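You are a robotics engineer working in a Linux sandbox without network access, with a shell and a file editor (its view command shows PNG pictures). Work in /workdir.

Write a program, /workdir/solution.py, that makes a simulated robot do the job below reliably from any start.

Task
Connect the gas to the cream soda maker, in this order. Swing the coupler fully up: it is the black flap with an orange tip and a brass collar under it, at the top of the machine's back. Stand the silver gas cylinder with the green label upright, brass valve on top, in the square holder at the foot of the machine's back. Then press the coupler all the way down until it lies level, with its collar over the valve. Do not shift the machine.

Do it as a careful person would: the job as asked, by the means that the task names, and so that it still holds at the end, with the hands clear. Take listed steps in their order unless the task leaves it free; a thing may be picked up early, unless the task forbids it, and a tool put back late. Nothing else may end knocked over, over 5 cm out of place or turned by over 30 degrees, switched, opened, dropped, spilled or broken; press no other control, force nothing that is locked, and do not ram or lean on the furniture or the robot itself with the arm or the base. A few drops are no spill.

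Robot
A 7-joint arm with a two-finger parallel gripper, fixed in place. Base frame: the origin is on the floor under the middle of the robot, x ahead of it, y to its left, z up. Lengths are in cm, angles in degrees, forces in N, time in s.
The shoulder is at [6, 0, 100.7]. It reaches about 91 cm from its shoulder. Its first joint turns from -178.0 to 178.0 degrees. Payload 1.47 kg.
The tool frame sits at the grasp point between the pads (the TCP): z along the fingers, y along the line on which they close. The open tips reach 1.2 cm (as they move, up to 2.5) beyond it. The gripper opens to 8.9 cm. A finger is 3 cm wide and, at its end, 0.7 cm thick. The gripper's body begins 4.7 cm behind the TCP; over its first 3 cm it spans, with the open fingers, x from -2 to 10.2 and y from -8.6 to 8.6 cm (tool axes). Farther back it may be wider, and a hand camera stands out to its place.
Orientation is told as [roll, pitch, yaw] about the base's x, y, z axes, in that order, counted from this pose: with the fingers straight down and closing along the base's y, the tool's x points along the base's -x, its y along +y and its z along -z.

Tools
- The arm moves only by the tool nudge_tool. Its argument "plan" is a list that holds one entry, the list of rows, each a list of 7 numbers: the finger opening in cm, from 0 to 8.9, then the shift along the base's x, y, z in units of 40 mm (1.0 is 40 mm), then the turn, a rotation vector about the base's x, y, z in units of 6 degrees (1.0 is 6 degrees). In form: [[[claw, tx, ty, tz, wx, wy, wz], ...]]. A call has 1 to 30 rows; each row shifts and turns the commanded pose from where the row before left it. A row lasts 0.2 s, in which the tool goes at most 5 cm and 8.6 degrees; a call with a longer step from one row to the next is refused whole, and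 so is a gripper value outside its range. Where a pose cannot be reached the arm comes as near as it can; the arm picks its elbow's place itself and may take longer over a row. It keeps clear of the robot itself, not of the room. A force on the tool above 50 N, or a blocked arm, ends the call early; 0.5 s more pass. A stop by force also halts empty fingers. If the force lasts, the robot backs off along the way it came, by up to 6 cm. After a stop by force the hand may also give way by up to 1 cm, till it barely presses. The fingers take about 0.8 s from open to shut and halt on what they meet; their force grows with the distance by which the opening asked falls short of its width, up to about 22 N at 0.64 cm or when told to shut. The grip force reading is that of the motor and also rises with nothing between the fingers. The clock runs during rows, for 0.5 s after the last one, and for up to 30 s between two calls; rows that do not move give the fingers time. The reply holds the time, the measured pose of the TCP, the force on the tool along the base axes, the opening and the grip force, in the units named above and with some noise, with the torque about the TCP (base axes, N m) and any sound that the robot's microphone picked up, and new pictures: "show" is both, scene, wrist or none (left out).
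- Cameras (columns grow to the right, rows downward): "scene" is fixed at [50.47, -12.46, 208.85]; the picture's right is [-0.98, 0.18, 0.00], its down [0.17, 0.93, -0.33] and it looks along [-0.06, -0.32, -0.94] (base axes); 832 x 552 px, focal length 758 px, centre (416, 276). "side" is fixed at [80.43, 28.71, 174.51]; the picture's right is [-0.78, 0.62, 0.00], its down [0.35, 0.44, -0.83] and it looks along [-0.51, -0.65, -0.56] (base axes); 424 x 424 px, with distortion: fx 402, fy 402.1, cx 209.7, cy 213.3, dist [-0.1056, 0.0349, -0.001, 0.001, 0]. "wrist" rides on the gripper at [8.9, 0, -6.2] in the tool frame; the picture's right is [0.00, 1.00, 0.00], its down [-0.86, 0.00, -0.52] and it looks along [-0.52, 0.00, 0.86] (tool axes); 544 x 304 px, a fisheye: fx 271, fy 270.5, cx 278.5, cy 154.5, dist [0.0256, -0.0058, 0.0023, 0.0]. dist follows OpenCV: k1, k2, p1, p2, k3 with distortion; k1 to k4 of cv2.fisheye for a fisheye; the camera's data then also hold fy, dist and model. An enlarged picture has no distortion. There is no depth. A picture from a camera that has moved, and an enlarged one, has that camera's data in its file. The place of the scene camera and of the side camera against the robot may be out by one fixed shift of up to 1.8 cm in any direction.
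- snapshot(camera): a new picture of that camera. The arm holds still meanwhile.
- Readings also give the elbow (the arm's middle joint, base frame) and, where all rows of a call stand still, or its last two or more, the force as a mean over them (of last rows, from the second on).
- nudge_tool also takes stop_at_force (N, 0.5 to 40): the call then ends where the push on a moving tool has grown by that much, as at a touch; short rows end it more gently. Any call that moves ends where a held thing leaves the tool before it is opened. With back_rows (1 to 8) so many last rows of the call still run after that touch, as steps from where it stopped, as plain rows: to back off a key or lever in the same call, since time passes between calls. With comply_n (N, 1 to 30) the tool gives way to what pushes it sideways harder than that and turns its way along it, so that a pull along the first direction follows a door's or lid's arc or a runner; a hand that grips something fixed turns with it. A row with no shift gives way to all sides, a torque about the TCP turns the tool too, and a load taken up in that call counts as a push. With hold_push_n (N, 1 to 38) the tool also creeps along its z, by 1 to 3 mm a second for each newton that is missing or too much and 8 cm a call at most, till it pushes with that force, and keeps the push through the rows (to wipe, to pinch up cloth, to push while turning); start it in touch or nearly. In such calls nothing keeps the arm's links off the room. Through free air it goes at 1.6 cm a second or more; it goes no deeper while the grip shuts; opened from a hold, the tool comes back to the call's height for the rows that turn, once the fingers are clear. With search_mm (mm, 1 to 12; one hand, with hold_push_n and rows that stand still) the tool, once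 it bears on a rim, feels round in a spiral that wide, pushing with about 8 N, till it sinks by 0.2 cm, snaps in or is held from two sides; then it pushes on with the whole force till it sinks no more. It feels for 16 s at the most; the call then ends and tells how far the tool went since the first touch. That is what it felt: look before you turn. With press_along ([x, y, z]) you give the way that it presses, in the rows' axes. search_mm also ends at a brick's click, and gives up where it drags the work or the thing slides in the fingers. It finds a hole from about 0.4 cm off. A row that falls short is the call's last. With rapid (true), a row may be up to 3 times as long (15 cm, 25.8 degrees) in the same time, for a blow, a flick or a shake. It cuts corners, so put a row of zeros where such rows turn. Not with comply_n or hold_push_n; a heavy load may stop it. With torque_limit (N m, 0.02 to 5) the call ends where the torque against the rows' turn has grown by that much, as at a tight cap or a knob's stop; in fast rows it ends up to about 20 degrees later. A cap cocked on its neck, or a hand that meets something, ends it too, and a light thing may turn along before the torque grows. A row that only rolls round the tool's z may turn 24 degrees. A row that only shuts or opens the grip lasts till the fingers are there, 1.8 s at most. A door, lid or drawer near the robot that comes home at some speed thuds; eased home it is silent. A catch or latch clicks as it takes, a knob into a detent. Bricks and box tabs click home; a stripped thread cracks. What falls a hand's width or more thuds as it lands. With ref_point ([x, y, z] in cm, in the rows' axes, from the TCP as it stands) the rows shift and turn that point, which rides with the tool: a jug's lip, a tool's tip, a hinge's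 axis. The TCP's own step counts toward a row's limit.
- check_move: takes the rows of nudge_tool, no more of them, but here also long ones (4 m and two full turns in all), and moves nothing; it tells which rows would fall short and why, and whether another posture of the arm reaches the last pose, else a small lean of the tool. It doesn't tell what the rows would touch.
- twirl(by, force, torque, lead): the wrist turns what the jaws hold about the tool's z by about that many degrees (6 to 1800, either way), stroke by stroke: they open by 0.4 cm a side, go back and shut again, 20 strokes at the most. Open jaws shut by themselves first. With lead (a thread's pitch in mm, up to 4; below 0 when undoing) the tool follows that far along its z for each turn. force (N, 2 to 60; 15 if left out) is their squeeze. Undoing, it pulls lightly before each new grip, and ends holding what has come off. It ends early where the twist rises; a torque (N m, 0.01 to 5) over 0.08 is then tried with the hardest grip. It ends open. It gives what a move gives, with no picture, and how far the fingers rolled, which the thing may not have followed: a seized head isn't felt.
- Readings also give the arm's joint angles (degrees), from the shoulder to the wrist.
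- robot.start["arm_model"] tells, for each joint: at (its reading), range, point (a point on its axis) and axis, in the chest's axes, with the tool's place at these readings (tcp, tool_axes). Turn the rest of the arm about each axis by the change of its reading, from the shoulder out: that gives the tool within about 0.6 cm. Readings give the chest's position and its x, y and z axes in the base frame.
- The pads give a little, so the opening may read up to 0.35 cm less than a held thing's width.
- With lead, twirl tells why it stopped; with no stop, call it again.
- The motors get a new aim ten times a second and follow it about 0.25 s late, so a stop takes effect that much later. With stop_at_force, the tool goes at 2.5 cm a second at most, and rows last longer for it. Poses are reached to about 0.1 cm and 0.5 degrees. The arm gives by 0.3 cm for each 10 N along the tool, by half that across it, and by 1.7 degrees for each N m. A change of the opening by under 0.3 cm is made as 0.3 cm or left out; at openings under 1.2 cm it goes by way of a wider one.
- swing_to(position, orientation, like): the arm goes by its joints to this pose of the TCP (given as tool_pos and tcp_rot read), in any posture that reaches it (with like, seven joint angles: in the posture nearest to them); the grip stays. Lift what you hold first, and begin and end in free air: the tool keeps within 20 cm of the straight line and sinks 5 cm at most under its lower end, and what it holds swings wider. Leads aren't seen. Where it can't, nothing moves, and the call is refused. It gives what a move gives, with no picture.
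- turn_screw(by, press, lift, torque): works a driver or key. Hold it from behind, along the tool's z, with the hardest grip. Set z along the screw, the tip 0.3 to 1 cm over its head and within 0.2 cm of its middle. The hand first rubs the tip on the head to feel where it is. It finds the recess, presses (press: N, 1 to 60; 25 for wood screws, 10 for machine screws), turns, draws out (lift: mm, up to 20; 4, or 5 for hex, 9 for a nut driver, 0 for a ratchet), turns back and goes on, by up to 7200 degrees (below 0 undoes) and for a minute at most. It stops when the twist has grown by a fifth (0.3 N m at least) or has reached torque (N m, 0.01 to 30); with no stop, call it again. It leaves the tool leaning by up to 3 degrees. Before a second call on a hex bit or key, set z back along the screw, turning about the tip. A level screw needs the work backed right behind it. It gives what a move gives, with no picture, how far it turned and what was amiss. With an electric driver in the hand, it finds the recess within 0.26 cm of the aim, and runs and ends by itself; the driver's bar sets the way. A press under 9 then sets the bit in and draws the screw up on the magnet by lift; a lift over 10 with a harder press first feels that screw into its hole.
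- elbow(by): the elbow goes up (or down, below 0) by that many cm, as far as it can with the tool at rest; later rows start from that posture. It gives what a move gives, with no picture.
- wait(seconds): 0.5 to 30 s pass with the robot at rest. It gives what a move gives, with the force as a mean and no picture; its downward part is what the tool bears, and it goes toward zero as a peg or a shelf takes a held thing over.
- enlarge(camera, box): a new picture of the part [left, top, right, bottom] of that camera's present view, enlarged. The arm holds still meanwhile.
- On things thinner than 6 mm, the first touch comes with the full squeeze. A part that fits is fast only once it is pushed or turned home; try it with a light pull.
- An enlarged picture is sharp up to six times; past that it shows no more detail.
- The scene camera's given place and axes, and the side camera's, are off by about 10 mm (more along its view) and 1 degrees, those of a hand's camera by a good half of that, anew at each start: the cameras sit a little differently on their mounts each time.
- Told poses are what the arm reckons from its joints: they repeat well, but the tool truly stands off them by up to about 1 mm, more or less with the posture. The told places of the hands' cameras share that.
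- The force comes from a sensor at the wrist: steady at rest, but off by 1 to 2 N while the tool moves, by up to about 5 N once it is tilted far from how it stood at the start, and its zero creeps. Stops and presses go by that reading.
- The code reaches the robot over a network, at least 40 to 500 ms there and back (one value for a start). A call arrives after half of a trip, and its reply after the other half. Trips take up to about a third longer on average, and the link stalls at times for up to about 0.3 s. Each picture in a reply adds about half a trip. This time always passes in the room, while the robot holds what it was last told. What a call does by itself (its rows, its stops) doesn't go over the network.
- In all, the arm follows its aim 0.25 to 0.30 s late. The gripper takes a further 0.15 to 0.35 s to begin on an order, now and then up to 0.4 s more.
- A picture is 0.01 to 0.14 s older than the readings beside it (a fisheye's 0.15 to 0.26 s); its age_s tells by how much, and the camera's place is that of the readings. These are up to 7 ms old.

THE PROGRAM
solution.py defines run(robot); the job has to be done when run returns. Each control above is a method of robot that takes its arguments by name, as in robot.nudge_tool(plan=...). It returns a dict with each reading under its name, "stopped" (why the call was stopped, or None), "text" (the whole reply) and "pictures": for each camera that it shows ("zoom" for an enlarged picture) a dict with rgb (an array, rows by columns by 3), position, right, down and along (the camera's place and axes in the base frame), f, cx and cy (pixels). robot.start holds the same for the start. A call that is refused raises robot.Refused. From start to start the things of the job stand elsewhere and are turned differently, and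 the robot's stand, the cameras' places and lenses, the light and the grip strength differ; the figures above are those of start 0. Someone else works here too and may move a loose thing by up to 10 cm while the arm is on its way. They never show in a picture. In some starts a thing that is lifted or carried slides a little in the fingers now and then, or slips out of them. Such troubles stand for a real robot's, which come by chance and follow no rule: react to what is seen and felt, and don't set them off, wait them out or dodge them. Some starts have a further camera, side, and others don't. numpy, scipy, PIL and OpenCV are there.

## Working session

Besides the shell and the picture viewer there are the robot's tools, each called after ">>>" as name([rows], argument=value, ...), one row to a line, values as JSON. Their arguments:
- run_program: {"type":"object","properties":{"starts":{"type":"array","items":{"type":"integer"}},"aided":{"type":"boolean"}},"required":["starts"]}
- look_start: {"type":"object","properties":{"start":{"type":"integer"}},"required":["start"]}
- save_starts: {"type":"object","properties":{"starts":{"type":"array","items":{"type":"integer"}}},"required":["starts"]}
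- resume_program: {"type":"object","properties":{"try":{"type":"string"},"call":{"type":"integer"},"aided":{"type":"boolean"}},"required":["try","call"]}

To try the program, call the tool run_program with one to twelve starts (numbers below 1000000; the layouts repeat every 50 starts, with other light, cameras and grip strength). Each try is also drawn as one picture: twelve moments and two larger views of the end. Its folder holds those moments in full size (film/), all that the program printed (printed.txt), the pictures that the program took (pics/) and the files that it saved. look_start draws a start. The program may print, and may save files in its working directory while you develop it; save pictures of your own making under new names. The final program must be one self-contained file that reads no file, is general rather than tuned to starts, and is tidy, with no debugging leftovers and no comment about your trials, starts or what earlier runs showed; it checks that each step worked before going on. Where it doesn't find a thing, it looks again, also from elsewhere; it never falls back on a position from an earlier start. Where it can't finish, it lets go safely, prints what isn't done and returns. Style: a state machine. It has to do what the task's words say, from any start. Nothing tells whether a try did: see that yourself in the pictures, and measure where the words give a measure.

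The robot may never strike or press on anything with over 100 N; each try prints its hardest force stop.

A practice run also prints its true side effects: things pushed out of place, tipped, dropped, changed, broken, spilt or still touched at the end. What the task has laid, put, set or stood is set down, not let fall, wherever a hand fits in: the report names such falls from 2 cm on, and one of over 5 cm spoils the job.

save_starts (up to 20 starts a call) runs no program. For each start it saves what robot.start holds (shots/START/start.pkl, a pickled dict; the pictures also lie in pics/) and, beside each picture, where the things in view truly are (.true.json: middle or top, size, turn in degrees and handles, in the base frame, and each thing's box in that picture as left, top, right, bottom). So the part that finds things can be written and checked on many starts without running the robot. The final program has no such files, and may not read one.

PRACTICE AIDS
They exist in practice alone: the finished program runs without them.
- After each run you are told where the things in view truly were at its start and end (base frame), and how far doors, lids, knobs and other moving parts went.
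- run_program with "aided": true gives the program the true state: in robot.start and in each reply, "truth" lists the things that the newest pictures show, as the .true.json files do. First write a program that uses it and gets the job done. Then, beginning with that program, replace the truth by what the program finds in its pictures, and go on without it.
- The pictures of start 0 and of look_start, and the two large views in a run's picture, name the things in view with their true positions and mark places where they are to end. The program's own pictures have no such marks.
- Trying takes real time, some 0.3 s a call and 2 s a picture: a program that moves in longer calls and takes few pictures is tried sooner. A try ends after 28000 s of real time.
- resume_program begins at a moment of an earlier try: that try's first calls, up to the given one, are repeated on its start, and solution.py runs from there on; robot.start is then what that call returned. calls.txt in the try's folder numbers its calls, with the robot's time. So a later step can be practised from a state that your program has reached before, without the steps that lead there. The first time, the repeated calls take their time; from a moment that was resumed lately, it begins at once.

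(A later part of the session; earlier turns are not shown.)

```bash
cd /workdir/dev; cat src/d_vision.py; cat dbg.py; cat dig.py
```

```text
# ------------------------------------------------------------------------------------------------
# Pictures, and fitting outlines to them
# ------------------------------------------------------------------------------------------------

class Picture:
    """A pinhole picture, the axes of what carries its camera, and the robot's parts that block it."""

    def __init__(self, camera, data, carrier, blockers):
        self.camera, self.carrier, self.blockers = camera, carrier, blockers
        axes = np.column_stack([data["right"], data["down"], data["along"]])
        self.told = Pose(data["position"], Rotation.from_matrix(axes).as_matrix())
        self.focal, self.centre = data["f"], np.array([data["cx"], data["cy"]])
        rgb = data["rgb"].astype(np.float32) + 10
        self.size = np.array(rgb.shape[1::-1])
        self.levels = cv2.GaussianBlur(np.sqrt(rgb), (0, 0), 0.7)
        red, green, blue = cv2.split(2 * np.log(self.levels))
        tints = np.dstack([red - green, green - blue, green])
        self.tints = tints - np.median(tints, (0, 1))

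    def grain(self, blur):
        """How strongly, and which way, edges run near each pixel (as a doubled angle)."""
        gx, gy = (cv2.Sobel(self.levels, -1, *order, scale=1 / 8) for order in ((1, 0), (0, 1)))
        field = np.dstack([dot(gx, gx) - dot(gy, gy), 2 * dot(gx, gy)])
        field /= (norm(field) + 0.08)[..., None]
        return cv2.GaussianBlur(field, (0, 0), blur) * blur


class View:
    """A picture seen from its camera's true place: the told one, corrected by the mount's error."""

    FAINTEST_EDGE = 0.25

    def __init__(self, picture, mount):
        self.picture = picture
        self.eye = picture.told.p + picture.carrier @ mount[:3]
        self.pose = Pose(self.eye, turn(picture.carrier @ mount[3:]) @ picture.told.R)

    def project(self, points):
        local = self.pose.into(points)
        return local[..., :2] / np.maximum(local[..., 2:], 0.1) * self.picture.focal + self.picture.centre

    def cast(self, mask, height, spacing):
        """Points at a height, about `spacing` apart, that are seen in the masked pixels."""
        pixels = np.argwhere(mask)[:, ::-1] - self.picture.centre
        rays = np.insert(pixels / self.picture.focal, 2, 1, axis=1) @ self.pose.R.T
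        depth = (height - self.eye[2]) / np.minimum(rays[:, 2], -1e-6)
        points = (self.eye + rays * depth[:, None])[(depth > 0) & (depth < 200)]
        cells = np.unique(np.round(points / spacing), axis=0) * spacing
        return cells * [1, 1, 0] + height * Z

    def sees(self, points, screens):
        pixels = self.project(points)
        inside = ((pixels > 4) & (pixels < self.picture.size - 5)).all(-1)
        hidden = [screen.hides(self.eye, points) for screen in (self.picture.blockers, *screens)]
        return inside & ~np.any(hidden, 0)

    def sample(self, image, points):
        pixels = np.clip(np.round(self.project(points)), 0, self.picture.size - 1).astype(int)
        return image[pixels[..., 1], pixels[..., 0]]

    def scale(self, points):
        """Pixels to the cm among these points."""
        return self.picture.focal / max(np.median(self.pose.into(points)[..., 2]), 2.0)

    def normals(self, edges):
        pixels = self.project(edges.points)
        normals = unit(self.project(edges.points + 0.02 * edges.along) - pixels)[..., ::-1] * [1, -1]
        outward = dot(self.project(edges.points + 0.02 * edges.across) - pixels, normals)
        return normals * np.where(outward < 0, -1, 1)[..., None]

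    def agreement(self, edges, shown, blur, shifts=np.zeros(3)):
        """How well the outline lies along edges of the picture, give or take `blur` cm."""
        field = self.picture.grain(np.clip(blur * self.scale(edges.points), 1.0, 12.0))
        nx, ny = np.moveaxis(self.normals(edges), -1, 0)
        found = self.sample(field, edges.points + shifts[..., None, :])
        along = found[..., 0] * (nx * nx - ny * ny) + found[..., 1] * 2 * nx * ny
        return np.sum(np.minimum(along, 1.0) * shown, -1) / (np.sum(shown, -1) + 8)

    def match(self, edges, screens, reach, span=0.0):
        """Finds an edge within `reach` cm across each sample of the outline that shows.

        With a span, the whole outline is first slid that far to where it agrees best.
        """
        index = np.flatnonzero(edges.shown & self.sees(edges.points, screens))
        if len(index) == 0:
            return Match(index, np.zeros((0, 2)), np.zeros((0, 2)), 1.0, 0)
        edges = edges.picked(index)
        if span:
            shifts = grid(*[np.linspace(-span, span, 13)] * 3)
            scores = self.agreement(edges, edges.shown, span / 12, shifts)
            edges = edges.placed(Pose(shifts[scores.argmax()]))
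        reach = np.clip(reach * self.scale(edges.points), 2.5, 40.0)
        pixels, normals = self.project(edges.points), self.normals(edges)
        offsets = np.arange(-reach, reach + 0.1, 0.25)
        across = pixels[:, None] + offsets[:, None] * normals[:, None]
        along = normals[:, None, ::-1] * [1, -1]
        profile = np.mean([cv2.remap(self.picture.levels, (across + step * along).astype(np.float32), None,
                                     cv2.INTER_CUBIC, borderMode=cv2.BORDER_REPLICATE)
                           for step in (-3, -1.5, 0, 1.5, 3)], 0)
        slope, offsets = profile[:, 4:] - profile[:, :-4], offsets[2:-2]
        strength = norm(slope) * (slope.sum(-1) * edges.sign[:, None] >= 0)
        best = (strength * np.exp(-0.5 * (offsets / reach) ** 2)).argmax(1)
        found = strength[np.arange(len(best)), best] > self.FAINTEST_EDGE
        found &= (best > 0) & (best < len(offsets) - 1)
        pixels = pixels + offsets[best, None] * normals
        return Match(index[found], pixels[found], normals[found], reach, len(index))


Match = namedtuple("Match", "index pixels normals reach shown")
Fit = namedtuple("Fit", "state shares")

# How far from an outline its edges are sought, in each round of a fit.
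COARSE = (1.5, 1.2, 1.0, 0.8, 0.6, 0.4, 0.3, 0.3)
FINE = (0.8, 0.6, 0.4, 0.3, 0.2, 0.15, 0.15)


def fit(scene, guess, spread, reaches, span=0.0):
    """Adjusts a state until the outlines that go with it lie on edges of the pictures.

    scene(state) lists (view, outline, things that may hide it), and `spread` is how far the guess
    may be off. Gives the state, and the share of each outline that met an edge.
    """
    state = guess = np.array(guess, float)
    prior = np.diag(np.asarray(spread, float) ** -2)
    for round_, reach in enumerate(reaches):
        matches = [view.match(edges, screens, reach, span * (round_ == 0))
                   for view, edges, screens in scene(state)]

        def misfits(trial):
            return np.concatenate([dot(view.project(edges.points[m.index]) - m.pixels, m.normals)
                                   for (view, edges, _), m in zip(scene(trial), matches)])

        width = np.concatenate([np.full(len(m.index), m.reach) for m in matches])
        misfit, left = misfits(state), 0 * width
        slopes = np.column_stack([(misfits(state + step) - misfit) / 1e-3
                                  for step in 1e-3 * np.eye(len(state))])
        for _ in range(10):
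            weighted = slopes.T / (1 + (4 * left / width) ** 2) / (width / 2) ** 2
            stiffness = weighted @ slopes + prior
            change = -np.linalg.solve(stiffness, weighted @ misfit + prior @ (state - guess))
            left = misfit + slopes @ change
        state = state + change
    met = np.split(np.abs(left) < 0.4 * width, np.cumsum([len(m.index) for m in matches])[:-1])
    shares = np.array([np.sum(hits) / (m.shown + 5) for hits, m in zip(met, matches)])
    return Fit(state, shares)


def spot_machine(view):
    """The placings at which a view from above best shows an orange tip, dark flap and pale head."""
    tints = view.picture.tints
    tip_top = np.array([0, 3.5, 35.8])
    tips = view.cast(tints[..., 0] > 0.15, TABLE_HEIGHT + tip_top[2], 0.6)
    if len(tips) == 0:
        return []
    patches = (grid((-1.5, 0, 1.5), (2.7, 3.5, 4.3), [35.8]),
               grid((-1.5, 1.5), np.linspace(-6.5, 1.6, 6), [36.1]),
               grid((-4, -2.8, 2.8, 4), (-15.5, -11, -6), [34.9]))
    yaws, scores = np.arange(-180, 180, 3), []
    for yaw in yaws:
        tip, flap, head = (view.sample(tints, tips[:, None] + (patch - tip_top) @ turn(Z, yaw).T).mean(1)
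                           for patch in patches)
        marks = (tip[:, 0] - head[:, 0], head[:, 2] - flap[:, 2], 0.1 - head[:, 1], 0.1 - flap[:, 1])
        scores.append(np.prod(np.maximum(marks, 0), 0))
    scores, found = np.array(scores), []
    while len(found) < 12 and scores.max() > 0:
        row, column = np.unravel_index(scores.argmax(), scores.shape)
        yaw, tip = yaws[row], tips[column]
        found.append(Machine([*tip - turn(Z, yaw) @ tip_top, yaw, COUPLER_SHUT]))
        scores[np.ix_(np.abs(wrap(yaws - yaw)) < 30, norm(tips - tip) < 6)] = 0
    return found


def brass_on_grey(view, feet, axes):
    """For each placing of the cylinder, how clearly a yellow valve on a grey cone shows."""
    feet, axes = feet[:, None], axes[:, None]
    toward = unit(view.eye - feet - VALVE_MIDDLE * axes)
    side = unit(np.cross(axes, toward))
    near = np.cross(side, axes)
    spots = grid((-0.55, 0.55), (-0.55, 0.55))
    valve = feet + VALVE_MIDDLE * axes + spots[:, :1] * side + spots[:, 1:] * np.cross(side, toward)
    arc = np.linspace(-1.2, 1.2, 5)[:, None]
    cone = feet + 25.0 * axes + 2.25 * (near * np.cos(arc) + side * np.sin(arc))
    (valve_red, valve_yellow, _), (cone_red, cone_yellow, _) = (
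        view.sample(view.picture.tints, points).mean(1).T for points in (valve, cone))
    marks = ((valve_yellow - cone_yellow) / 0.7, (valve_yellow + 0.1) / 0.4, (0.25 - cone_yellow) / 0.35,
             (0.45 - np.abs(valve_red)) / 0.25, (0.5 - np.abs(cone_red)) / 0.25)
    return np.prod(np.clip(marks, 0, 1), 0)


def spot_cylinder(views, machine, lying):
    """The likeliest placings of the cylinder, standing or lying on the table."""
    spacing, headings = (0.8, np.arange(0, 360, 6)) if lying else (0.4, None)
    directions = turn(Z, headings) @ X if lying else Z[None]
    height = machine.frame.p[2] + (RADIUS if lying else VALVE_MIDDLE)
    valves = np.vstack([view.cast(view.picture.tints[..., 1] > 0.3, height, spacing) for view in views])
    valves = valves[(norm(valves - machine.frame.p) < 85) & (machine.distance(valves) > 0.5)]
    if len(valves) == 0:
        return []
    axes = np.tile(directions, (len(valves), 1))
    feet = np.repeat(valves, len(directions), 0) - VALVE_MIDDLE * axes
    colour = sum(brass_on_grey(view, feet, axes) * view.sees(feet + VALVE_MIDDLE * axes, [machine])
                 for view in views)
    best = np.argsort(-colour)[:3000]
    feet, axes, scores = feet[best], axes[best], colour[best]
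    for view in views:
        edges = CYLINDER.outline(view.eye, feet, axes)
        scores += 2 * view.agreement(edges, edges.shown & view.sees(edges.points, []), 0.25)
    found = []
    while len(found) < 3 and scores.max() > 0.3:
        found.append(Cylinder(feet[scores.argmax()], axes[scores.argmax()]))
        scores[norm(feet - found[-1].foot) < 3] = 0
    return found


def shift(direction):
    return np.r_[direction, 0, 0, 0]


def spin(axis):
    return np.r_[0, 0, 0, axis]


def displaced(cylinder, pivot, move):
    """The cylinder after a move: a shift, and a turn about the pivot, as six numbers."""
    return cylinder.placed(Pose(pivot + move[:3], turn(move[3:])) @ Pose(-pivot))


def find_machine(view):
    """The machine with its coupler down, to within the camera's own error, or None."""

    def scene(state):
        machine = Machine([*state[:4], COUPLER_SHUT])
        return [(View(view.picture, spin(state[4:])), machine.outline(view.eye), [machine])]

    for guess in spot_machine(view):
        result = fit(scene, [*guess.state[:4], 0, 0, 0], [3, 3, 1, 8, 1, 1, 1], COARSE)
        if result.shares[0] > 0.6:
            return Machine([*result.state[:2], TABLE_HEIGHT, result.state[3], COUPLER_SHUT])
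    return None


def track_body(views, machine, others):
    """The machine where it stands now, or None if it does not show."""

    def placed(state):
        return Machine([*state[:2], machine.state[2], state[2], machine.angle])

    def scene(state):
        trial = placed(state)
        return [(view, trial.body_outline(view.eye), [trial, *others]) for view in views]

    known = machine.state[[0, 1, 3]]
    for spread, reaches, span in (((0.5, 0.5, 1), FINE, 0.0), ((5, 5, 8), COARSE + FINE, 10.0)):
        result = fit(scene, known, spread, reaches, span)
        if result.shares.max() > 0.6:
            moved = (np.abs(result.state - known) > (0.4, 0.4, 1.5)).any()
            return placed(result.state) if moved else machine
    return None


def track_coupler(views, machine, others):
    """The machine with its coupler's present angle, or None if the coupler does not show."""

    def scene(state):
        trial = machine.with_angle(state[0])
        return [(view, trial.coupler_outline(view.eye), [trial, *others]) for view in views]

    angles, scores = np.arange(COUPLER_SHUT, COUPLER_OPEN + 1, 2.0), 0.0
    for view, trials in zip(views, zip(*(scene([angle]) for angle in angles))):
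        shown = [edges.shown & view.sees(edges.points, screens) for _, edges, screens in trials]
        edges = Edges.stack([edges for _, edges, _ in trials])
        scores = scores + view.agreement(edges, np.array(shown), 0.15)
    result = fit(scene, [angles[scores.argmax()]], [5], FINE[2:])
    return machine.with_angle(result.state[0]) if result.shares.max() > 0.45 else None


def evidence(view, cylinder, share, screens):
    """How well one view bears out the cylinder, from 0 to 1; None if it shows too little of it."""
    edges = cylinder.outline(view.eye)
    shown = edges.shown & view.sees(edges.points, screens)
    if shown.sum() < 20:
        return None
    marks, colour = [share, view.agreement(edges, shown, 0.15)], 1.0
    if view.sees(np.array([cylinder.at(NECK), cylinder.at(LENGTH)]), screens).all():
        top = dot(edges.points - cylinder.foot, cylinder.axis) > SHOULDER - 0.5
        marks.append(view.agreement(edges, shown & top, 0.15))
        colour = brass_on_grey(view, cylinder.foot[None], cylinder.axis[None])[0]
    return np.mean(marks) * min(colour + 0.4, 1.0)


def confirm_cylinder(views, machine, guess, span=0.0, needed=0.4):
    """The cylinder near a guess, resting as the guess does; None if it does not show there."""
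    freedoms = [shift(2 * X), shift(2 * Y)]
    if guess.lies:
        freedoms += [spin(8 * Z), shift(0.7 * Z), spin(3 * np.cross(Z, guess.axis))]

    def placed(state):
        return displaced(guess, guess.at(20), state @ freedoms)

    def scene(state):
        return [(view, placed(state).outline(view.eye), [machine]) for view in views]

    result = fit(scene, np.zeros(len(freedoms)), np.ones(len(freedoms)), FINE, span)
    found = placed(result.state)
    scores = [evidence(view, found, share, [machine]) for view, share in zip(views, result.shares)]
    scores = [score for score in scores if score is not None]
    return found if scores and (max(scores) + np.mean(scores)) / 2 > needed else None


def find_cylinder(views, machine):
    """The cylinder, standing or lying anywhere near the machine, or None."""
    for lying in (False, True):
        for guess in spot_cylinder(views, machine, lying):
            found = confirm_cylinder(views, machine, guess)
            if found:
                return found
    return None


def measure_slide(view, tool, hold):
    """How far the held cylinder has slid down and tipped away from a hold, or None."""
    freedoms = np.array([shift(-hold.axis), spin(Y), shift(np.cross(hold.axis, Y)), shift(Y)])

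    def placed(state):
        return displaced(hold, np.zeros(3), state @ freedoms).placed(tool)

    def scene(state):
        return [(view, placed(state).outline(view.eye), [])]

    states = grid(np.arange(-1.5, 14, 0.2), np.arange(-12, 8, 1.0), [0], [0])
    trials = [placed(state) for state in states]
    edges = CYLINDER.outline(view.eye, np.array([trial.foot for trial in trials]),
                             np.array([trial.axis for trial in trials]))
    scores = view.agreement(edges, edges.shown & view.sees(edges.points, []), 0.3)
    result = fit(scene, states[scores.argmax()], [1, 2, 0.15, 0.15], FINE[:4])
    return tuple(result.state[:2]) if result.shares[0] > 0.45 else None


class Eyes:
    """Takes pictures, and knows by how much each camera sits off its told place."""

    HAND_BOX = [110, 0, 450, 304]

    def __init__(self, robot, arm):
        self.robot, self.arm = robot, arm
        self.boxes = {camera: [0, 0, *picture["rgb"].shape[1::-1]]
                      for camera, picture in robot.start["pictures"].items()}
        self.boxes["wrist"] = self.HAND_BOX
        self.fixed = [camera for camera in self.boxes if camera != "wrist"]
        self.mounts = {camera: np.zeros(6) for camera in self.boxes}

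    def take(self, camera):
        arm = self.arm
        data = self.robot.enlarge(camera=camera, box=self.boxes[camera])["pictures"]["zoom"]
        blockers = fingers(arm.opening).placed(arm.pose) + MAST
        if camera == "wrist":
            return Picture(camera, data, arm.pose.R, blockers)
        links = link_centres(arm.kinematics.forward(arm.joints[None])[2])[0]
        blockers += HAND.placed(arm.pose) + Balls(np.insert(links, 3, LINK_RADIUS, axis=1))
        return Picture(camera, data, np.eye(3), blockers)

    def look(self, *cameras):
        return [View(self.take(camera), self.mounts[camera]) for camera in cameras or self.boxes]

    def calibrate(self, pictures, guess, others):
        """Fits the machine and every camera's mount together, and gives the machine."""
        cameras = list(self.boxes)

        def mounts(state):
            return dict(zip(cameras, state[5:].reshape(-1, 6)))

        def scene(state):
            machine = Machine(state[:5])
            views = [View(picture, mounts(state)[picture.camera]) for picture in pictures]
            return [(view, machine.outline(view.eye), [machine, *others]) for view in views]

        spread = [3, 3, 0.5, 2, 1]
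        for camera in cameras:
            spread += [0.7] * 6 if camera == "wrist" else [1.5] * 3 + [1.0] * 3
        result = fit(scene, np.r_[guess.state, np.zeros(6 * len(cameras))], spread, FINE, span=4.0)
        close = np.array([picture.camera == "wrist" for picture in pictures])
        if np.sum(result.shares[close] > 0.55) < 3:
            raise Setback("the hand camera's pictures do not agree on the machine")
        self.mounts = mounts(result.state)
        return Machine(result.state[:5])




# ---- development harness ----
import pickle, time, traceback, sys, io
np.set_printoptions(precision=2, suppress=True, linewidth=200)
LOG = dict(pics=[], truth={}, job=None, state=None)
HOOK = dict(no_side=False)
def _rel(p):
    m = LOG['job'].machine
    return m.frame.into(p) if m else p
class Spy:
    def __init__(s, robot):
        s.robot = robot; s.start = dict(robot.start); s.Refused = robot.Refused; s.n = 0; s.see(robot.start)
        if HOOK['no_side']: s.start['pictures'] = {k: v for k, v in s.start['pictures'].items() if k != 'side'}
    def see(s, r):
        for x in r.get('truth') or []: LOG['truth'][x['name']] = x
    def __getattr__(s, name):
        def call(**kw):
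            try: r = getattr(s.robot, name)(**kw)
            except s.Refused as e:
                print('   REFUSED', name, e, np.round(kw.get('like', []))); raise
            s.n += 1; s.see(r); j = LOG['job']; a = j.arm
            if name == 'enlarge':
                LOG['pics'].append(dict(camera=kw['camera'], data=r['pictures']['zoom'], p=a.pose.p, R=a.pose.R, joints=a.joints, opening=a.opening, state=LOG['state'], truth=r.get('truth'), n=s.n,
                    mounts=dict(j.eyes.mounts), machine=j.machine.state if j.machine else None, cyl=(j.cylinder.foot, j.cylinder.axis) if j.cylinder else None))
                c = [x for x in r.get('truth') or [] if x['name'] == 'spare gas cylinder']
                print(f'   #{s.n} pic {len(LOG["pics"])-1}', kw['camera'], *(('true cyl', _rel(np.array(c[0]['centre'])), 'tilt', c[0]['tilt'], 'in hand', a.pose.into(c[0]['centre'])) if c else ()))
            elif 'tool_pos' in r:
                q = np.array(r['joint angles'])
                extra = f"off-like {np.abs(q-kw['like']).max():.0f} {np.round(kw['like']) if np.abs(q-kw['like']).max()>5 else ''}" if 'like' in kw else f"rows {len(kw['plan'][0])}" if 'plan' in kw else ''
                pl = Planner(a.kinematics, [j.machine] * bool(j.machine) + ([j.cylinder.balls()] if j.cylinder else []), HAND); pp, RR, pts = a.kinematics.forward(q[None])
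                g = pl.arm_gaps(Pose(pp[0], RR[0]).out(HAND.centres), pts)[0]
                print(f"   #{s.n} {name[:5]} t={r['time_s']:.1f}", _rel(np.array(r['tool_pos'])), q.round().astype(int), 'gap %.1f' % g, 'F', np.array(r['force']).round(1), 'T', np.array(r['torque']), 'w', r['width'], extra, (r.get('stopped') or '')[:70], r.get('heard') or '')
            return r
        return call
def _wrap_state(name):
    f = getattr(Job, name)
    def g(self):
        LOG['state'] = name; print('==', name); t = time.process_time()
        r = f(self)
        print('   ->', r, 'machine', self.machine.state if self.machine else None, 'cyl', (self.cylinder.foot, _rel(self.cylinder.foot), self.cylinder.axis) if self.cylinder else None, 'cpu %.1f' % (time.process_time() - t))
        return r
    setattr(Job, name, g)
for _s in State: _wrap_state(_s.name.lower())
_fit = fit
def fit(scene, *a, **k):
    r = _fit(scene, *a, **k)
    print('      fit', scene.__qualname__.replace('.<locals>.scene', ''), r.state, 'shares', r.shares)
    return r
_evidence = evidence
def evidence(view, cylinder, share, screens):
    r = _evidence(view, cylinder, share, screens)
    print('        evidence', view.picture.camera, _rel(cylinder.foot), 'lies' * cylinder.lies, r if r is None else round(float(r), 2))
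    return r
def _hooks(job):
    import zlib
    rng = np.random.default_rng(zlib.crc32(str(job.arm.joints.round()).encode()) + HOOK.get('seed', 0))
    a = job.arm
    if HOOK.get('drop'):
        # test only: let the cylinder fall once, somewhere on the way up or in
        def carry():
            del job.carry
            low, rising = job.route
            a.follow(job.planner(), [*low, onward(rising)]); a.follow(job.planner(), rising[1:])
            kind = HOOK['drop'] if HOOK['drop'] is not True else rng.choice(['topple', 'rim', 'in'])
            if kind == 'topple':
                a.move([job.carrying(BESIDE_HOLDER + 2.0 * Z)], 6)
                way = job.machine.frame.R @ turn(Z, rng.uniform(60, 290)) @ X
                foot = a.commanded.out(job.hold.foot)
                a.line([Pose(foot, turn(np.cross(Z, way), 17)) @ Pose(-foot) @ a.commanded], 6)
                a.set_fingers(WIDE_OPEN); job.withdraw(((8, 4), (10, 14)))
            else:
                a.move([job.carrying(WAY_IN[1] + ((rng.uniform(-10, -3), 0, 0) if kind == 'rim' else (0, -1, 0)))], 6)
                a.set_fingers(7.0); a.set_fingers(0)
            print('HOOK dropped', kind)
            if HOOK.get('tour'):
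                job.clear_hand(); a.read(job.robot.wait(seconds=4)); job.eyes.look()
                for k in range(len(VANTAGES)):
                    job.visits[State.LOOK_AROUND] = k + 1
                    try: job.look_around(); job.eyes.look()
                    except Setback as e: print('tour', k, e)
                return State.FINISH
            raise Setback('test drop')
        job.carry = carry
    if HOOK.get('aim_off') is not None: job.aim_off = turn(Z, rng.uniform(0, 360)) @ X * HOOK['aim_off']
def run(robot):
    out = sys.stdout; buf = sys.stdout = io.StringIO()
    job = LOG['job'] = Job(Spy(robot))
    _hooks(job)
    try: job.run()
    except Exception: print(traceback.format_exc())
    finally:
        sys.stdout = out; open('full.txt', 'w').write(buf.getvalue())
        print('\n'.join(l for l in buf.getvalue().split('\n') if l and not l.startswith('   ') and not l.startswith('=='))[-900:])
        print(' '.join(l[3:] for l in buf.getvalue().split('\n') if l.startswith('==')))
        for x in LOG['pics']: x['data'] = {**x['data'], 'rgb': cv2.imencode('.png', x['data']['rgb'])[1]}
        pickle.dump(dict(pics=LOG['pics'], start={k: v for k, v in robot.start.items() if k != 'pictures'}), open('log.pkl', 'wb'))
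import sys,re,glob,numpy as np
def nums(s): return [float(x) for x in re.findall(r'-?\d+\.?\d*',s)]
for d in sorted(sum((glob.glob(f'/workdir/runs/{a}*') for a in sys.argv[1:]),[]),key=lambda d:(d.split('/')[-1][:3],int(d.split('start')[1]))):
    try: T=open(d+'/full.txt').read()
    except OSError: continue
    gaps=[float(x) for x in re.findall(r' gap (-?\d+\.\d)',T)]
    off=[int(x) for x in re.findall(r'off-like (\d+)',T)]
    def sh(name): return [nums(x) for x in re.findall(r'fit '+name+r' .*shares \[(.*)\]',T)]
    tb=[max(x) for x in sh('track_body')]; tc=[max(x) for x in sh('track_coupler')]
    cal=sh('Eyes.calibrate')
    sl=[(round(nums(a)[0],1),round(nums(a)[1]),float(b)) for a,b in re.findall(r'fit measure_slide \[(.*)\] shares \[(.*)\]',T)]
    ang=[round(nums(a)[0],1) for a in re.findall(r'fit track_coupler \[(.*?)\]',T)]
    pk=T.split('== pick_up')[1].split('==')[0] if '== pick_up' in T else ''
    ev=re.findall(r'evidence wrist .* (\S+)$',pk,re.M)
    print(d.split('/')[-1],'gap',min(gaps),'off>10:',[o for o in off if o>10],'ref',T.count('REFUSED'),'body %.2f cpl %.2f'%(min(tb,default=0),min(tc,default=0)),'cal %.2f'%min(cal[-1] if cal else [0]),ang,'ev',' '.join(ev),'slide',sl,'side' if ' side' in T else '',T.count('thud')*'THUD')
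```

```bash
cd /workdir/dev; python dig.py 021 022; echo; awk '/== pick_up/{f=1} f' ../runs/022_start22/full.txt | cut -c1-230 | head -120
```

```text
021_start9 gap 9.0 off>10: [23] ref 0 body 0.91 cpl 0.78 cal 0.89 [-3.1, 110.1] ev 0.71 0.75 0.76 0.72 slide [(12.0, 2, 0.2), (10.0, 6, 0.13), (10.1, 5, 0.13), (10.1, 6, 0.13), (10.1, 6, 0.13), (10.1, 6, 0.16), (10.0, 6, 0.16), (9.9, 6, 0.13), (10.1, 5, 0.21), (10.0, 6, 0.18), (10.1, 6, 0.16), (10.1, 6, 0.16), (10.0, 6, 0.16)] side 
021_start10 gap 2.1 off>10: [90, 178] ref 0 body 0.82 cpl 0.75 cal 0.79 [-3.0, 110.0] ev 0.65 0.76 0.76 0.67 slide [(12.1, 0, 0.26), (10.5, 1, 0.26), (10.8, 1, 0.26), (10.8, 0, 0.29), (10.8, 1, 0.21), (10.6, 1, 0.18), (10.6, 1, 0.32), (10.6, 1, 0.21), (10.6, 1, 0.21), (10.6, 1, 0.24), (10.4, 1, 0.21), (10.6, 1, 0.24), (10.6, 1, 0.24)] side 
021_start11 gap -2.0 off>10: [32, 41, 24] ref 0 body 0.92 cpl 0.77 cal 0.90 [-2.9, 110.2, 110.1, 110.0, 110.1, 110.1, 110.1, 110.0, 110.0, 110.0, 110.0, -0.6] ev 0.72 0.76 0.77 0.81 slide [(6.0, 7, 0.4), (-0.1, 0, 0.84), (-0.1, 0, 0.87)] side 
021_start12 gap 4.8 off>10: [40, 32, 29, 33] ref 0 body 0.86 cpl 0.67 cal 0.88 [-3.0, 110.0, 109.4, 109.6, 110.2, 109.7, -0.8] ev 0.64 0.77 0.71 0.74 slide [(7.1, 4, 0.26), (-0.2, 0, 0.87), (-0.2, 0, 0.87)] side 
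021_start15 gap -1.5 off>10: [42, 11] ref 0 body 0.84 cpl 0.76 cal 0.78 [-3.1, 110.0, 110.1, 110.0, 110.1, 110.1, -0.6] ev 0.66 0.75 0.68 0.75 slide [(6.6, 4, 0.37), (5.1, 6, 0.4), (5.1, 6, 0.36), (5.0, 6, 0.47), (-0.0, 0, 0.69), (-0.0, 0, 0.68)] side 
022_start14 gap 4.7 off>10: [24, 27] ref 0 body 0.89 cpl 0.72 cal 0.80 [-3.3, 110.3, 110.1] ev 0.68 0.74 0.76 0.75 slide [(3.7, 1, 0.7)] side THUD
022_start17 gap -0.8 off>10: [49, 29] ref 0 body 0.88 cpl 0.82 cal 0.78 [-3.1, 110.1] ev 0.67 0.74 0.7 0.79 slide [] side 
022_start18 gap 8.6 off>10: [31] ref 0 body 0.89 cpl 0.80 cal 0.78 [-2.9, 110.2] ev 0.67 0.75 0.77 0.72 slide [] side THUD
022_start21 gap 3.0 off>10: [32, 143] ref 0 body 0.69 cpl 0.56 cal 0.88 [-2.9, 110.2, 109.5, 109.6, 109.6, 0.4, 0.5, 110.1, 110.1, -0.4] ev 0.68 0.72 0.72 0.77 slide [(9.3, 2, 0.35), (9.4, 4, 0.39), (9.7, 5, 0.5), (-0.9, 7, 0.25), (-1.1, 7, 0.25), (-0.1, 0, 0.8), (-0.1, 2, 0.65)] side THUD
022_start22 gap 3.4 off>10: [28, 24] ref 0 body 0.90 cpl 0.75 cal 0.87 [-3.2, 109.7, 109.6] ev 0.73 0.74 0.75 0.74 slide [(2.7, 2, 0.56), (2.7, 2, 0.6), (2.7, 1, 0.64), (2.7, 1, 0.65), (2.6, 1, 0.65), (2.6, 1, 0.64), (2.6, 1, 0.67), (2.6, 1, 0.65), (2.6, 0, 0.65), (2.6, 0, 0.68), (2.6, 0, 0.65), (2.5, 0, 0.61), (2.5, 2, 0.51), (2.5, 0, 0.6)] side 
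022_start23 gap 3.7 off>10: [28, 32, 47] ref 0 body 0.92 cpl 0.84 cal 0.87 [-3.0, 110.1] ev 0.69 0.74 0.78 0.7 slide [] side THUDTHUD
022_start24 gap 3.1 off>10: [30, 16] ref 0 body 0.93 cpl 0.72 cal 0.80 [-2.9, 110.0, 109.7, 109.7, 109.7, 109.7, -0.9] ev 0.68 0.75 0.68 0.78 slide [(3.0, 0, 0.75), (-0.1, -1, 0.88), (7.6, -1, 0.62), (7.7, -1, 0.59), (1.8, 0, 0.81), (-0.1, -1, 0.87)] side 
022_start25 gap 2.1 off>10: [30, 42] ref 0 body 0.90 cpl 0.85 cal 0.81 [-3.0, 109.8] ev 0.69 0.75 0.77 0.77 slide [(7.6, 4, 0.54)] side THUD

== pick_up
   #38 nudge t=60.3 [-34.83   5.64  43.82] [ 31 -48 -10 100  25 108 -59] gap 10.2 F [0.  0.8 1.1] T [-0.19  0.    0.  ] w 8.88 rows 1  
   #39 swing t=66.5 [-33.42  -0.66  33.18] [ 43 -38   5 108 -19 110  17] gap 6.2 F [-0.3 -1.3 -0.7] T [ 0.15 -0.07  0.06] w 8.88 off-like 3   
   #40 swing t=69.0 [-26.25  -0.25  40.1 ] [ 58 -29  21 116 -64 111  94] gap 3.4 F [-1.1 -2.7 -1.8] T [-0.04 -0.25  0.41] w 8.88 off-like 4   
   #41 pic 21 wrist true cyl [-28.46 -12.05  14.96] tilt 0 in hand [-21.18   0.05  18.11]
      fit confirm_cylinder [-0.08 -0.05] shares [0.84]
        evidence wrist [-28.59 -11.98   0.  ]  0.73
   #42 nudge t=72.2 [-26.81  -2.06  30.62] [ 59 -33  18 132 -61 104 106] gap 5.0 F [-1.3 -2.7 -1.2] T [ 0.   -0.18  0.43] w 8.88 rows 10  
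   #43 pic 22 wrist true cyl [-28.46 -12.05  14.96] tilt 0 in hand [-12.51  -0.21  13.83]
      fit confirm_cylinder [0.03 0.  ] shares [0.77]
        evidence wrist [-28.56 -12.04   0.  ]  0.74
   #44 nudge t=74.9 [-27.11  -4.09  23.05] [ 58 -32  17 143 -61  97 115] gap 6.4 F [-1.2 -2.5 -1.4] T [-0.02 -0.21  0.4 ] w 8.88 rows 8  
   #45 pic 23 wrist true cyl [-28.46 -12.05  14.96] tilt 0 in hand [-5.72 -0.12  9.89]
      fit confirm_cylinder [-0.01 -0.  ] shares [0.7]
        evidence wrist [-28.57 -12.02   0.  ]  0.75
   #46 nudge t=77.3 [-27.86  -7.87  19.57] [ 57 -33  12 150 -66  90 118] gap 8.8 F [-1.1 -2.6 -1.4] T [-0.02 -0.2   0.4 ] w 8.88 rows 6  
   #47 pic 24 wrist true cyl [-28.46 -12.05  14.96] tilt 0 in hand [-3.36 -0.13  5.27]
      fit confirm_cylinder [0.01 0.02] shares [0.6]
        evidence wrist [-28.53 -12.02   0.  ]  0.74
   #48 nudge t=79.5 [-28.46 -11.72  16.95] [ 54 -32   7 154 -72  84 121] gap 10.8 F [-1.  -2.4 -1.5] T [-0.04 -0.21  0.36] w 8.88 rows 5  
   #49 nudge t=81.8 [-28.42 -11.68  16.96] [ 54 -32   7 154 -72  84 120] gap 10.8 F [-1.4 -2.9 -1.4] T [ 0.15 -0.21  0.42] w 5.88 rows 1  
   #50 nudge t=83.3 [-28.5  -11.69  20.46] [ 55 -35   6 150 -72  86 115] gap 10.9 F [ -1.   -2.8 -11.9] T [ 0.01 -0.18  0.41] w 5.88 rows 4  
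   -> State.CARRY machine [ 40.13  42.69  90.04  65.32 109.6 ] cyl None cpu 4.4
   #51 swing t=85.8 [-22.47  -5.98  20.5 ] [ 50 -42  16 154 -71  68 109] gap 7.7 F [ -0.6  -2.2 -11. ] T [ 0.07 -0.07  0.32] w 5.88 off-like 1   
   #52 swing t=87.2 [-14.53   1.63  20.41] [ 51 -21  29 137 -66  81 117] gap 5.0 F [ -1.   -2.3 -10.7] T [ 0.07 -0.05  0.34] w 5.88 off-like 2   
   #53 swing t=88.6 [-14.57   1.6   31.99] [ 52 -25  26 125 -65  85 101] gap 4.9 F [ -0.4  -2.3 -10.9] T [ 0.08 -0.08  0.34] w 5.88 off-like 3   
   #54 swing t=89.8 [-14.59   1.61  31.99] [ 54 -32  21 131 -66  75  97] gap 4.9 F [ -0.3  -2.1 -10.1] T [0.09 0.03 0.3 ] w 5.88 off-like 1   
   #55 nudge t=93.2 [-4.42  1.61 32.03] [ 49 -11  26 114 -72  77 101] gap 7.6 F [ -0.3  -2.  -10.6] T [ 0.06 -0.01  0.29] w 5.88 rows 9  
   #56 nudge t=95.5 [-4.44  1.57 31.95] [ 49 -11  26 114 -72  77 101] gap 7.6 F [-0.4 -2.1 -0.2] T [ 0.08 -0.04  0.31] w 6.96 rows 1  
   #57 nudge t=97.6 [-4.42  1.59 31.96] [ 49 -11  26 114 -72  77 101] gap 7.6 F [-0.3 -1.8 -0.2] T [ 0.07 -0.07  0.21] w 5.88 rows 1  
HOOK dropped rim
   #58 wait t=98.8 [-4.43  1.59 31.96] [ 49 -11  26 114 -72  77 101] gap 7.6 F [-0.1 -2.4 -0.3] T [ 0.03 -0.09  0.42] w 5.88   
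   #59 pic 25 wrist true cyl [-4.18  1.2  26.96] tilt 0 in hand [-4.71 -0.11  1.74]
      fit measure_slide [ 2.69  2.1   0.06 -0.01] shares [0.56]
   #60 nudge t=100.6 [-4.45  1.6  31.94] [ 49 -11  26 114 -72  77 101] gap 7.6 F [-0.8 -1.7 -0.2] T [ 0.05 -0.04  0.29] w 5.88 rows 27 stopped in row 3: the force on the tool changed by as much as was aske 
Setback in CARRY: the hand was held up (stopped in row 3: the force on the tool changed by as much as was asked; the commanded pose now lies on the row's line, as far along as the tool got)
== recover
   #61 wait t=101.8 [-4.45  1.62 31.94] [ 49 -11  26 114 -72  77 101] gap 7.6 F [-1.  -1.4 -0.3] T [ 0.08 -0.09  0.3 ] w 5.88   
   #62 pic 26 wrist true cyl [-4.18  1.2  26.96] tilt 0 in hand [-4.68 -0.11  1.76]
      fit measure_slide [2.68 1.74 0.03 0.  ] shares [0.6]
   #63 nudge t=103.6 [-4.37  1.56 31.93] [ 49 -11  26 114 -72  77 101] gap 7.6 F [-1.1 -1.2 -0.2] T [ 0.08 -0.02  0.26] w 5.88 rows 27 stopped in row 3: the force on the tool changed by as much as was aske 
Setback in RECOVER: the hand was held up (stopped in row 3: the force on the tool changed by as much as was asked; the commanded pose now lies on the row's line, as far along as the tool got)
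== recover
   #64 wait t=104.8 [-4.39  1.56 31.93] [ 49 -11  26 114 -72  77 101] gap 7.6 F [-1.1 -1.  -0.3] T [ 0.1  -0.04  0.26] w 5.88   
   #65 pic 27 wrist true cyl [-4.18  1.2  26.96] tilt 0 in hand [-4.69 -0.07  1.69]
      fit measure_slide [ 2.71  1.06 -0.    0.01] shares [0.64]
   #66 nudge t=106.6 [-4.36  1.58 31.91] [ 49 -11  26 114 -72  77 101] gap 7.7 F [-0.3 -1.8  0. ] T [ 0.04 -0.15  0.28] w 5.88 rows 27 stopped in row 3: the force on the tool changed by as much as was aske 
Setback in RECOVER: the hand was held up (stopped in row 3: the force on the tool changed by as much as was asked; the commanded pose now lies on the row's line, as far along as the tool got)
== recover
   #67 wait t=107.8 [-4.41  1.64 31.91] [ 49 -11  27 114 -72  77 101] gap 7.6 F [-0.4 -1.  -0.3] T [ 0.12 -0.18  0.28] w 5.88   
   #68 pic 28 wrist true cyl [-4.18  1.2  26.96] tilt 0 in hand [-4.66 -0.08  1.74]
      fit measure_slide [ 2.7   0.88 -0.    0.02] shares [0.65]
   #69 nudge t=109.5 [-4.37  1.62 31.88] [ 49 -11  27 114 -72  77 101] gap 7.7 F [-1.  -1.8 -0.5] T [ 0.06 -0.1   0.3 ] w 5.88 rows 27 stopped in row 3: the force on the tool changed by as much as was aske 
Setback in RECOVER: the hand was held up (stopped in row 3: the force on the tool changed by as much as was asked; the commanded pose now lies on the row's line, as far along as the tool got)
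== recover
   #70 wait t=110.8 [-4.37  1.63 31.88] [ 49 -11  27 114 -72  77 101] gap 7.6 F [-1.1 -1.6 -0.4] T [ 0.07 -0.11  0.28] w 5.88   
   #71 pic 29 wrist true cyl [-4.18  1.2  26.96] tilt 0 in hand [-4.63 -0.05  1.72]
      fit measure_slide [2.61 1.21 0.03 0.02] shares [0.65]
   #72 nudge t=112.5 [-4.41  1.61 31.87] [ 49 -11  27 114 -72  77 101] gap 7.6 F [-0.7 -1.5 -0.1] T [ 0.11 -0.06  0.28] w 5.88 rows 27 stopped in row 3: the force on the tool changed by as much as was aske 
Setback in RECOVER: the hand was held up (stopped in row 3: the force on the tool changed by as much as was asked; the commanded pose now lies on the row's line, as far along as the tool got)
== recover
   #73 wait t=113.8 [-4.4   1.61 31.87] [ 49 -11  27 114 -72  77 101] gap 7.6 F [-0.9 -1.5 -0.1] T [ 0.1  -0.08  0.29] w 5.88   
   #74 pic 30 wrist true cyl [-4.18  1.2  26.96] tilt 0 in hand [-4.63 -0.08  1.71]
      fit measure_slide [2.6  0.93 0.01 0.03] shares [0.64]
   #75 nudge t=115.6 [-4.35  1.59 31.86] [ 48 -11  27 114 -72  77 101] gap 7.6 F [-1.2 -2.2 -0.3] T [ 0.02 -0.07  0.31] w 5.88 rows 27 stopped in row 3: the force on the tool changed by as much as was aske 
Setback in RECOVER: the hand was held up (stopped in row 3: the force on the tool changed by as much as was asked; the commanded pose now lies on the row's line, as far along as the tool got)
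== recover
   #76 wait t=116.8 [-4.42  1.64 31.85] [ 48 -11  27 114 -72  77 101] gap 7.6 F [-0.7 -1.1 -0.3] T [ 0.1  -0.21  0.28] w 5.88   
   #77 pic 31 wrist true cyl [-4.18  1.2  26.96] tilt 0 in hand [-4.61 -0.09  1.72]
      fit measure_slide [2.61 0.8  0.01 0.04] shares [0.67]
   #78 nudge t=118.6 [-4.36  1.57 31.85] [ 48 -11  27 114 -72  77 101] gap 7.6 F [-0.7 -1.6 -0.3] T [ 0.03 -0.1   0.24] w 5.88 rows 27 stopped in row 3: the force on the tool changed by as much as was aske 
Setback in RECOVER: the hand was held up (stopped in row 3: the force on the tool changed by as much as was asked; the commanded pose now lies on the row's line, as far along as the tool got)
== recover
   #79 wait t=119.8 [-4.43  1.62 31.85] [ 48 -11  27 114 -72  77 101] gap 7.5 F [-0.4 -1.  -0.2] T [ 0.13 -0.21  0.3 ] w 5.88   
   #80 pic 32 wrist true cyl [-4.18  1.2  26.96] tilt 0 in hand [-4.61 -0.1   1.71]
      fit measure_slide [2.62 0.51 0.01 0.03] shares [0.65]
   #81 nudge t=121.6 [-4.39  1.6  31.85] [ 48 -11  27 114 -72  77 101] gap 7.6 F [-0.6 -2.  -0.2] T [ 0.05 -0.1   0.31] w 5.88 rows 27 stopped in row 3: the force on the tool changed by as much as was aske 
Setback in RECOVER: the hand was held up (stopped in row 3: the force on the tool changed by as much as was asked; the commanded pose now lies on the row's line, as far along as the tool got)
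== recover
   #82 wait t=122.8 [-4.39  1.64 31.84] [ 48 -11  27 114 -72  77 101] gap 7.6 F [-0.7 -1.9  0. ] T [ 0.06 -0.12  0.3 ] w 5.88   
   #83 pic 33 wrist true cyl [-4.22  1.29 26.96] tilt 1 in hand [-4.62 -0.05  1.62]
      fit measure_slide [ 2.61  0.37 -0.    0.03] shares [0.65]
   #84 nudge t=124.6 [-4.42  1.61 31.83] [ 48 -11  27 114 -72  77 102] gap 7.6 F [-0.5 -1.6 -0.5] T [ 0.12 -0.27  0.3 ] w 5.88 rows 27 stopped in row 3: the force on the tool changed by as much as was aske 
Setback in RECOVER: the hand was held up (stopped in row 3: the force on the tool changed by as much as was asked; the commanded pose now lies on the row's line, as far along as the tool got)
== recover
   #85 wait t=125.8 [-4.41  1.63 31.83] [ 48 -11  27 114 -73  77 102] gap 7.6 F [-0.3 -1.4 -0.3] T [ 0.12 -0.27  0.31] w 5.88   
   #86 pic 34 wrist true cyl [-4.22  1.29 26.96] tilt 1 in hand [-4.62 -0.06  1.6 ]
      fit measure_slide [ 2.61 -0.19 -0.04  0.03] shares [0.68]
   #87 nudge t=127.6 [-4.36  1.57 31.84] [ 48 -11  27 114 -72  77 101] gap 7.6 F [-0.1 -1.3 -0.3] T [ 0.18 -0.25  0.31] w 5.88 rows 27 stopped in row 3: the force on the tool changed by as much as was aske 
Setback in RECOVER: the hand was held up (stopped in row 3: the force on the tool changed by as much as was asked; the commanded pose now lies on the row's line, as far along as the tool got)
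== recover
   #88 wait t=128.8 [-4.4   1.62 31.81] [ 48 -11  27 114 -73  77 102] gap 7.6 F [-0.3 -1.3 -0.6] T [ 0.12 -0.31  0.29] w 5.88   
   #89 pic 35 wrist true cyl [-4.22  1.29 26.96] tilt 1 in hand [-4.6  -0.06  1.58]
      fit measure_slide [ 2.58  0.1  -0.01  0.05] shares [0.65]
   #90 nudge t=130.7 [-4.36  1.61 31.81] [ 48 -11  27 114 -72  77 101] gap 7.6 F [-0.6 -2.  -0.5] T [ 0.02 -0.15  0.28] w 5.88 rows 27 stopped in row 3: the force on the tool changed by as much as was aske 
Setback in RECOVER: the hand was held up (stopped in row 3: the force on the tool changed by as much as was asked; the commanded pose now lies on the row's line, as far along as the tool got)
== recover
   #91 wait t=131.9 [-4.36  1.63 31.81] [ 48 -11  27 114 -72  77 101] gap 7.6 F [-0.5 -1.9 -0.5] T [ 0.06 -0.21  0.3 ] w 5.88   
   #92 pic 36 wrist true cyl [-4.22  1.29 26.96] tilt 1 in hand [-4.59 -0.05  1.6 ]
      fit measure_slide [ 2.52  0.47  0.01 -0.01] shares [0.61]
   #93 nudge t=133.7 [-4.48  1.63 31.82] [ 48 -11  27 114 -72  77 101] gap 7.5 F [-0.6 -1.8 -0.3] T [ 0.05 -0.05  0.26] w 5.88 rows 27 stopped in row 3: the force on the tool changed by as much as was aske 
Setback in RECOVER: the hand was held up (stopped in row 3: the force on the tool changed by as much as was asked; the commanded pose now lies on the row's line, as far along as the tool got)
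== recover
   #94 wait t=134.9 [-4.49  1.64 31.82] [ 48 -11  27 114 -72  77 101] gap 7.5 F [-1.  -1.8  0. ] T [ 0.05 -0.05  0.26] w 5.88   
   #95 pic 37 wrist true cyl [-4.35  1.34 27.06] tilt 1 in hand [-4.51 -0.06  1.55]
      fit measure_slide [2.5  2.23 0.09 0.01] shares [0.51]
   #96 nudge t=136.7 [-4.41  1.57 31.79] [ 48 -11  27 114 -72  77 100] gap 7.6 F [-0.8 -2.1 -0.1] T [ 0.05 -0.02  0.29] w 5.88 rows 27 stopped in row 3: the force on the tool changed by as much as was aske 
Setback in RECOVER: the hand was held up (stopped in row 3: the force on the tool changed by as much as was asked; the commanded pose now lies on the row's line, as far along as the tool got)
== finish
   #97 wait t=137.9 [-4.42  1.58 31.79] [ 48 -11  27 114 -72  77 100] gap 7.6 F [-0.9 -1.7 -0.3] T [ 0.05 -0.07  0.26] w 5.88   
   #98 pic 38 wrist true cyl [-4.31  1.25 27.06] tilt 2 in hand [-4.47 -0.03  1.58]
      fit measure_slide [ 2.48  0.5  -0.02  0.02] shares [0.6]
   #99 nudge t=139.7 [-4.37  1.55 31.79] [ 48 -11  28 114 -72  77 100] gap 7.6 F [-0.8 -2.2 -0.4] T [ 0.   -0.07  0.27] w 5.88 rows 27 stopped in row 3: the force on the tool changed by as much as was aske 
The hand could not be cleared: the hand was held up (stopped in row 3: the force on the tool changed by as much as was asked; the commanded pose now lies on the row's line, as far along as the tool got)
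Not done: standing the cylinder in the holder; pressing the coupler home.
   -> None machine [ 40.13  42.69  90.04  65.32 109.6 ] cyl None cpu 0.2
```

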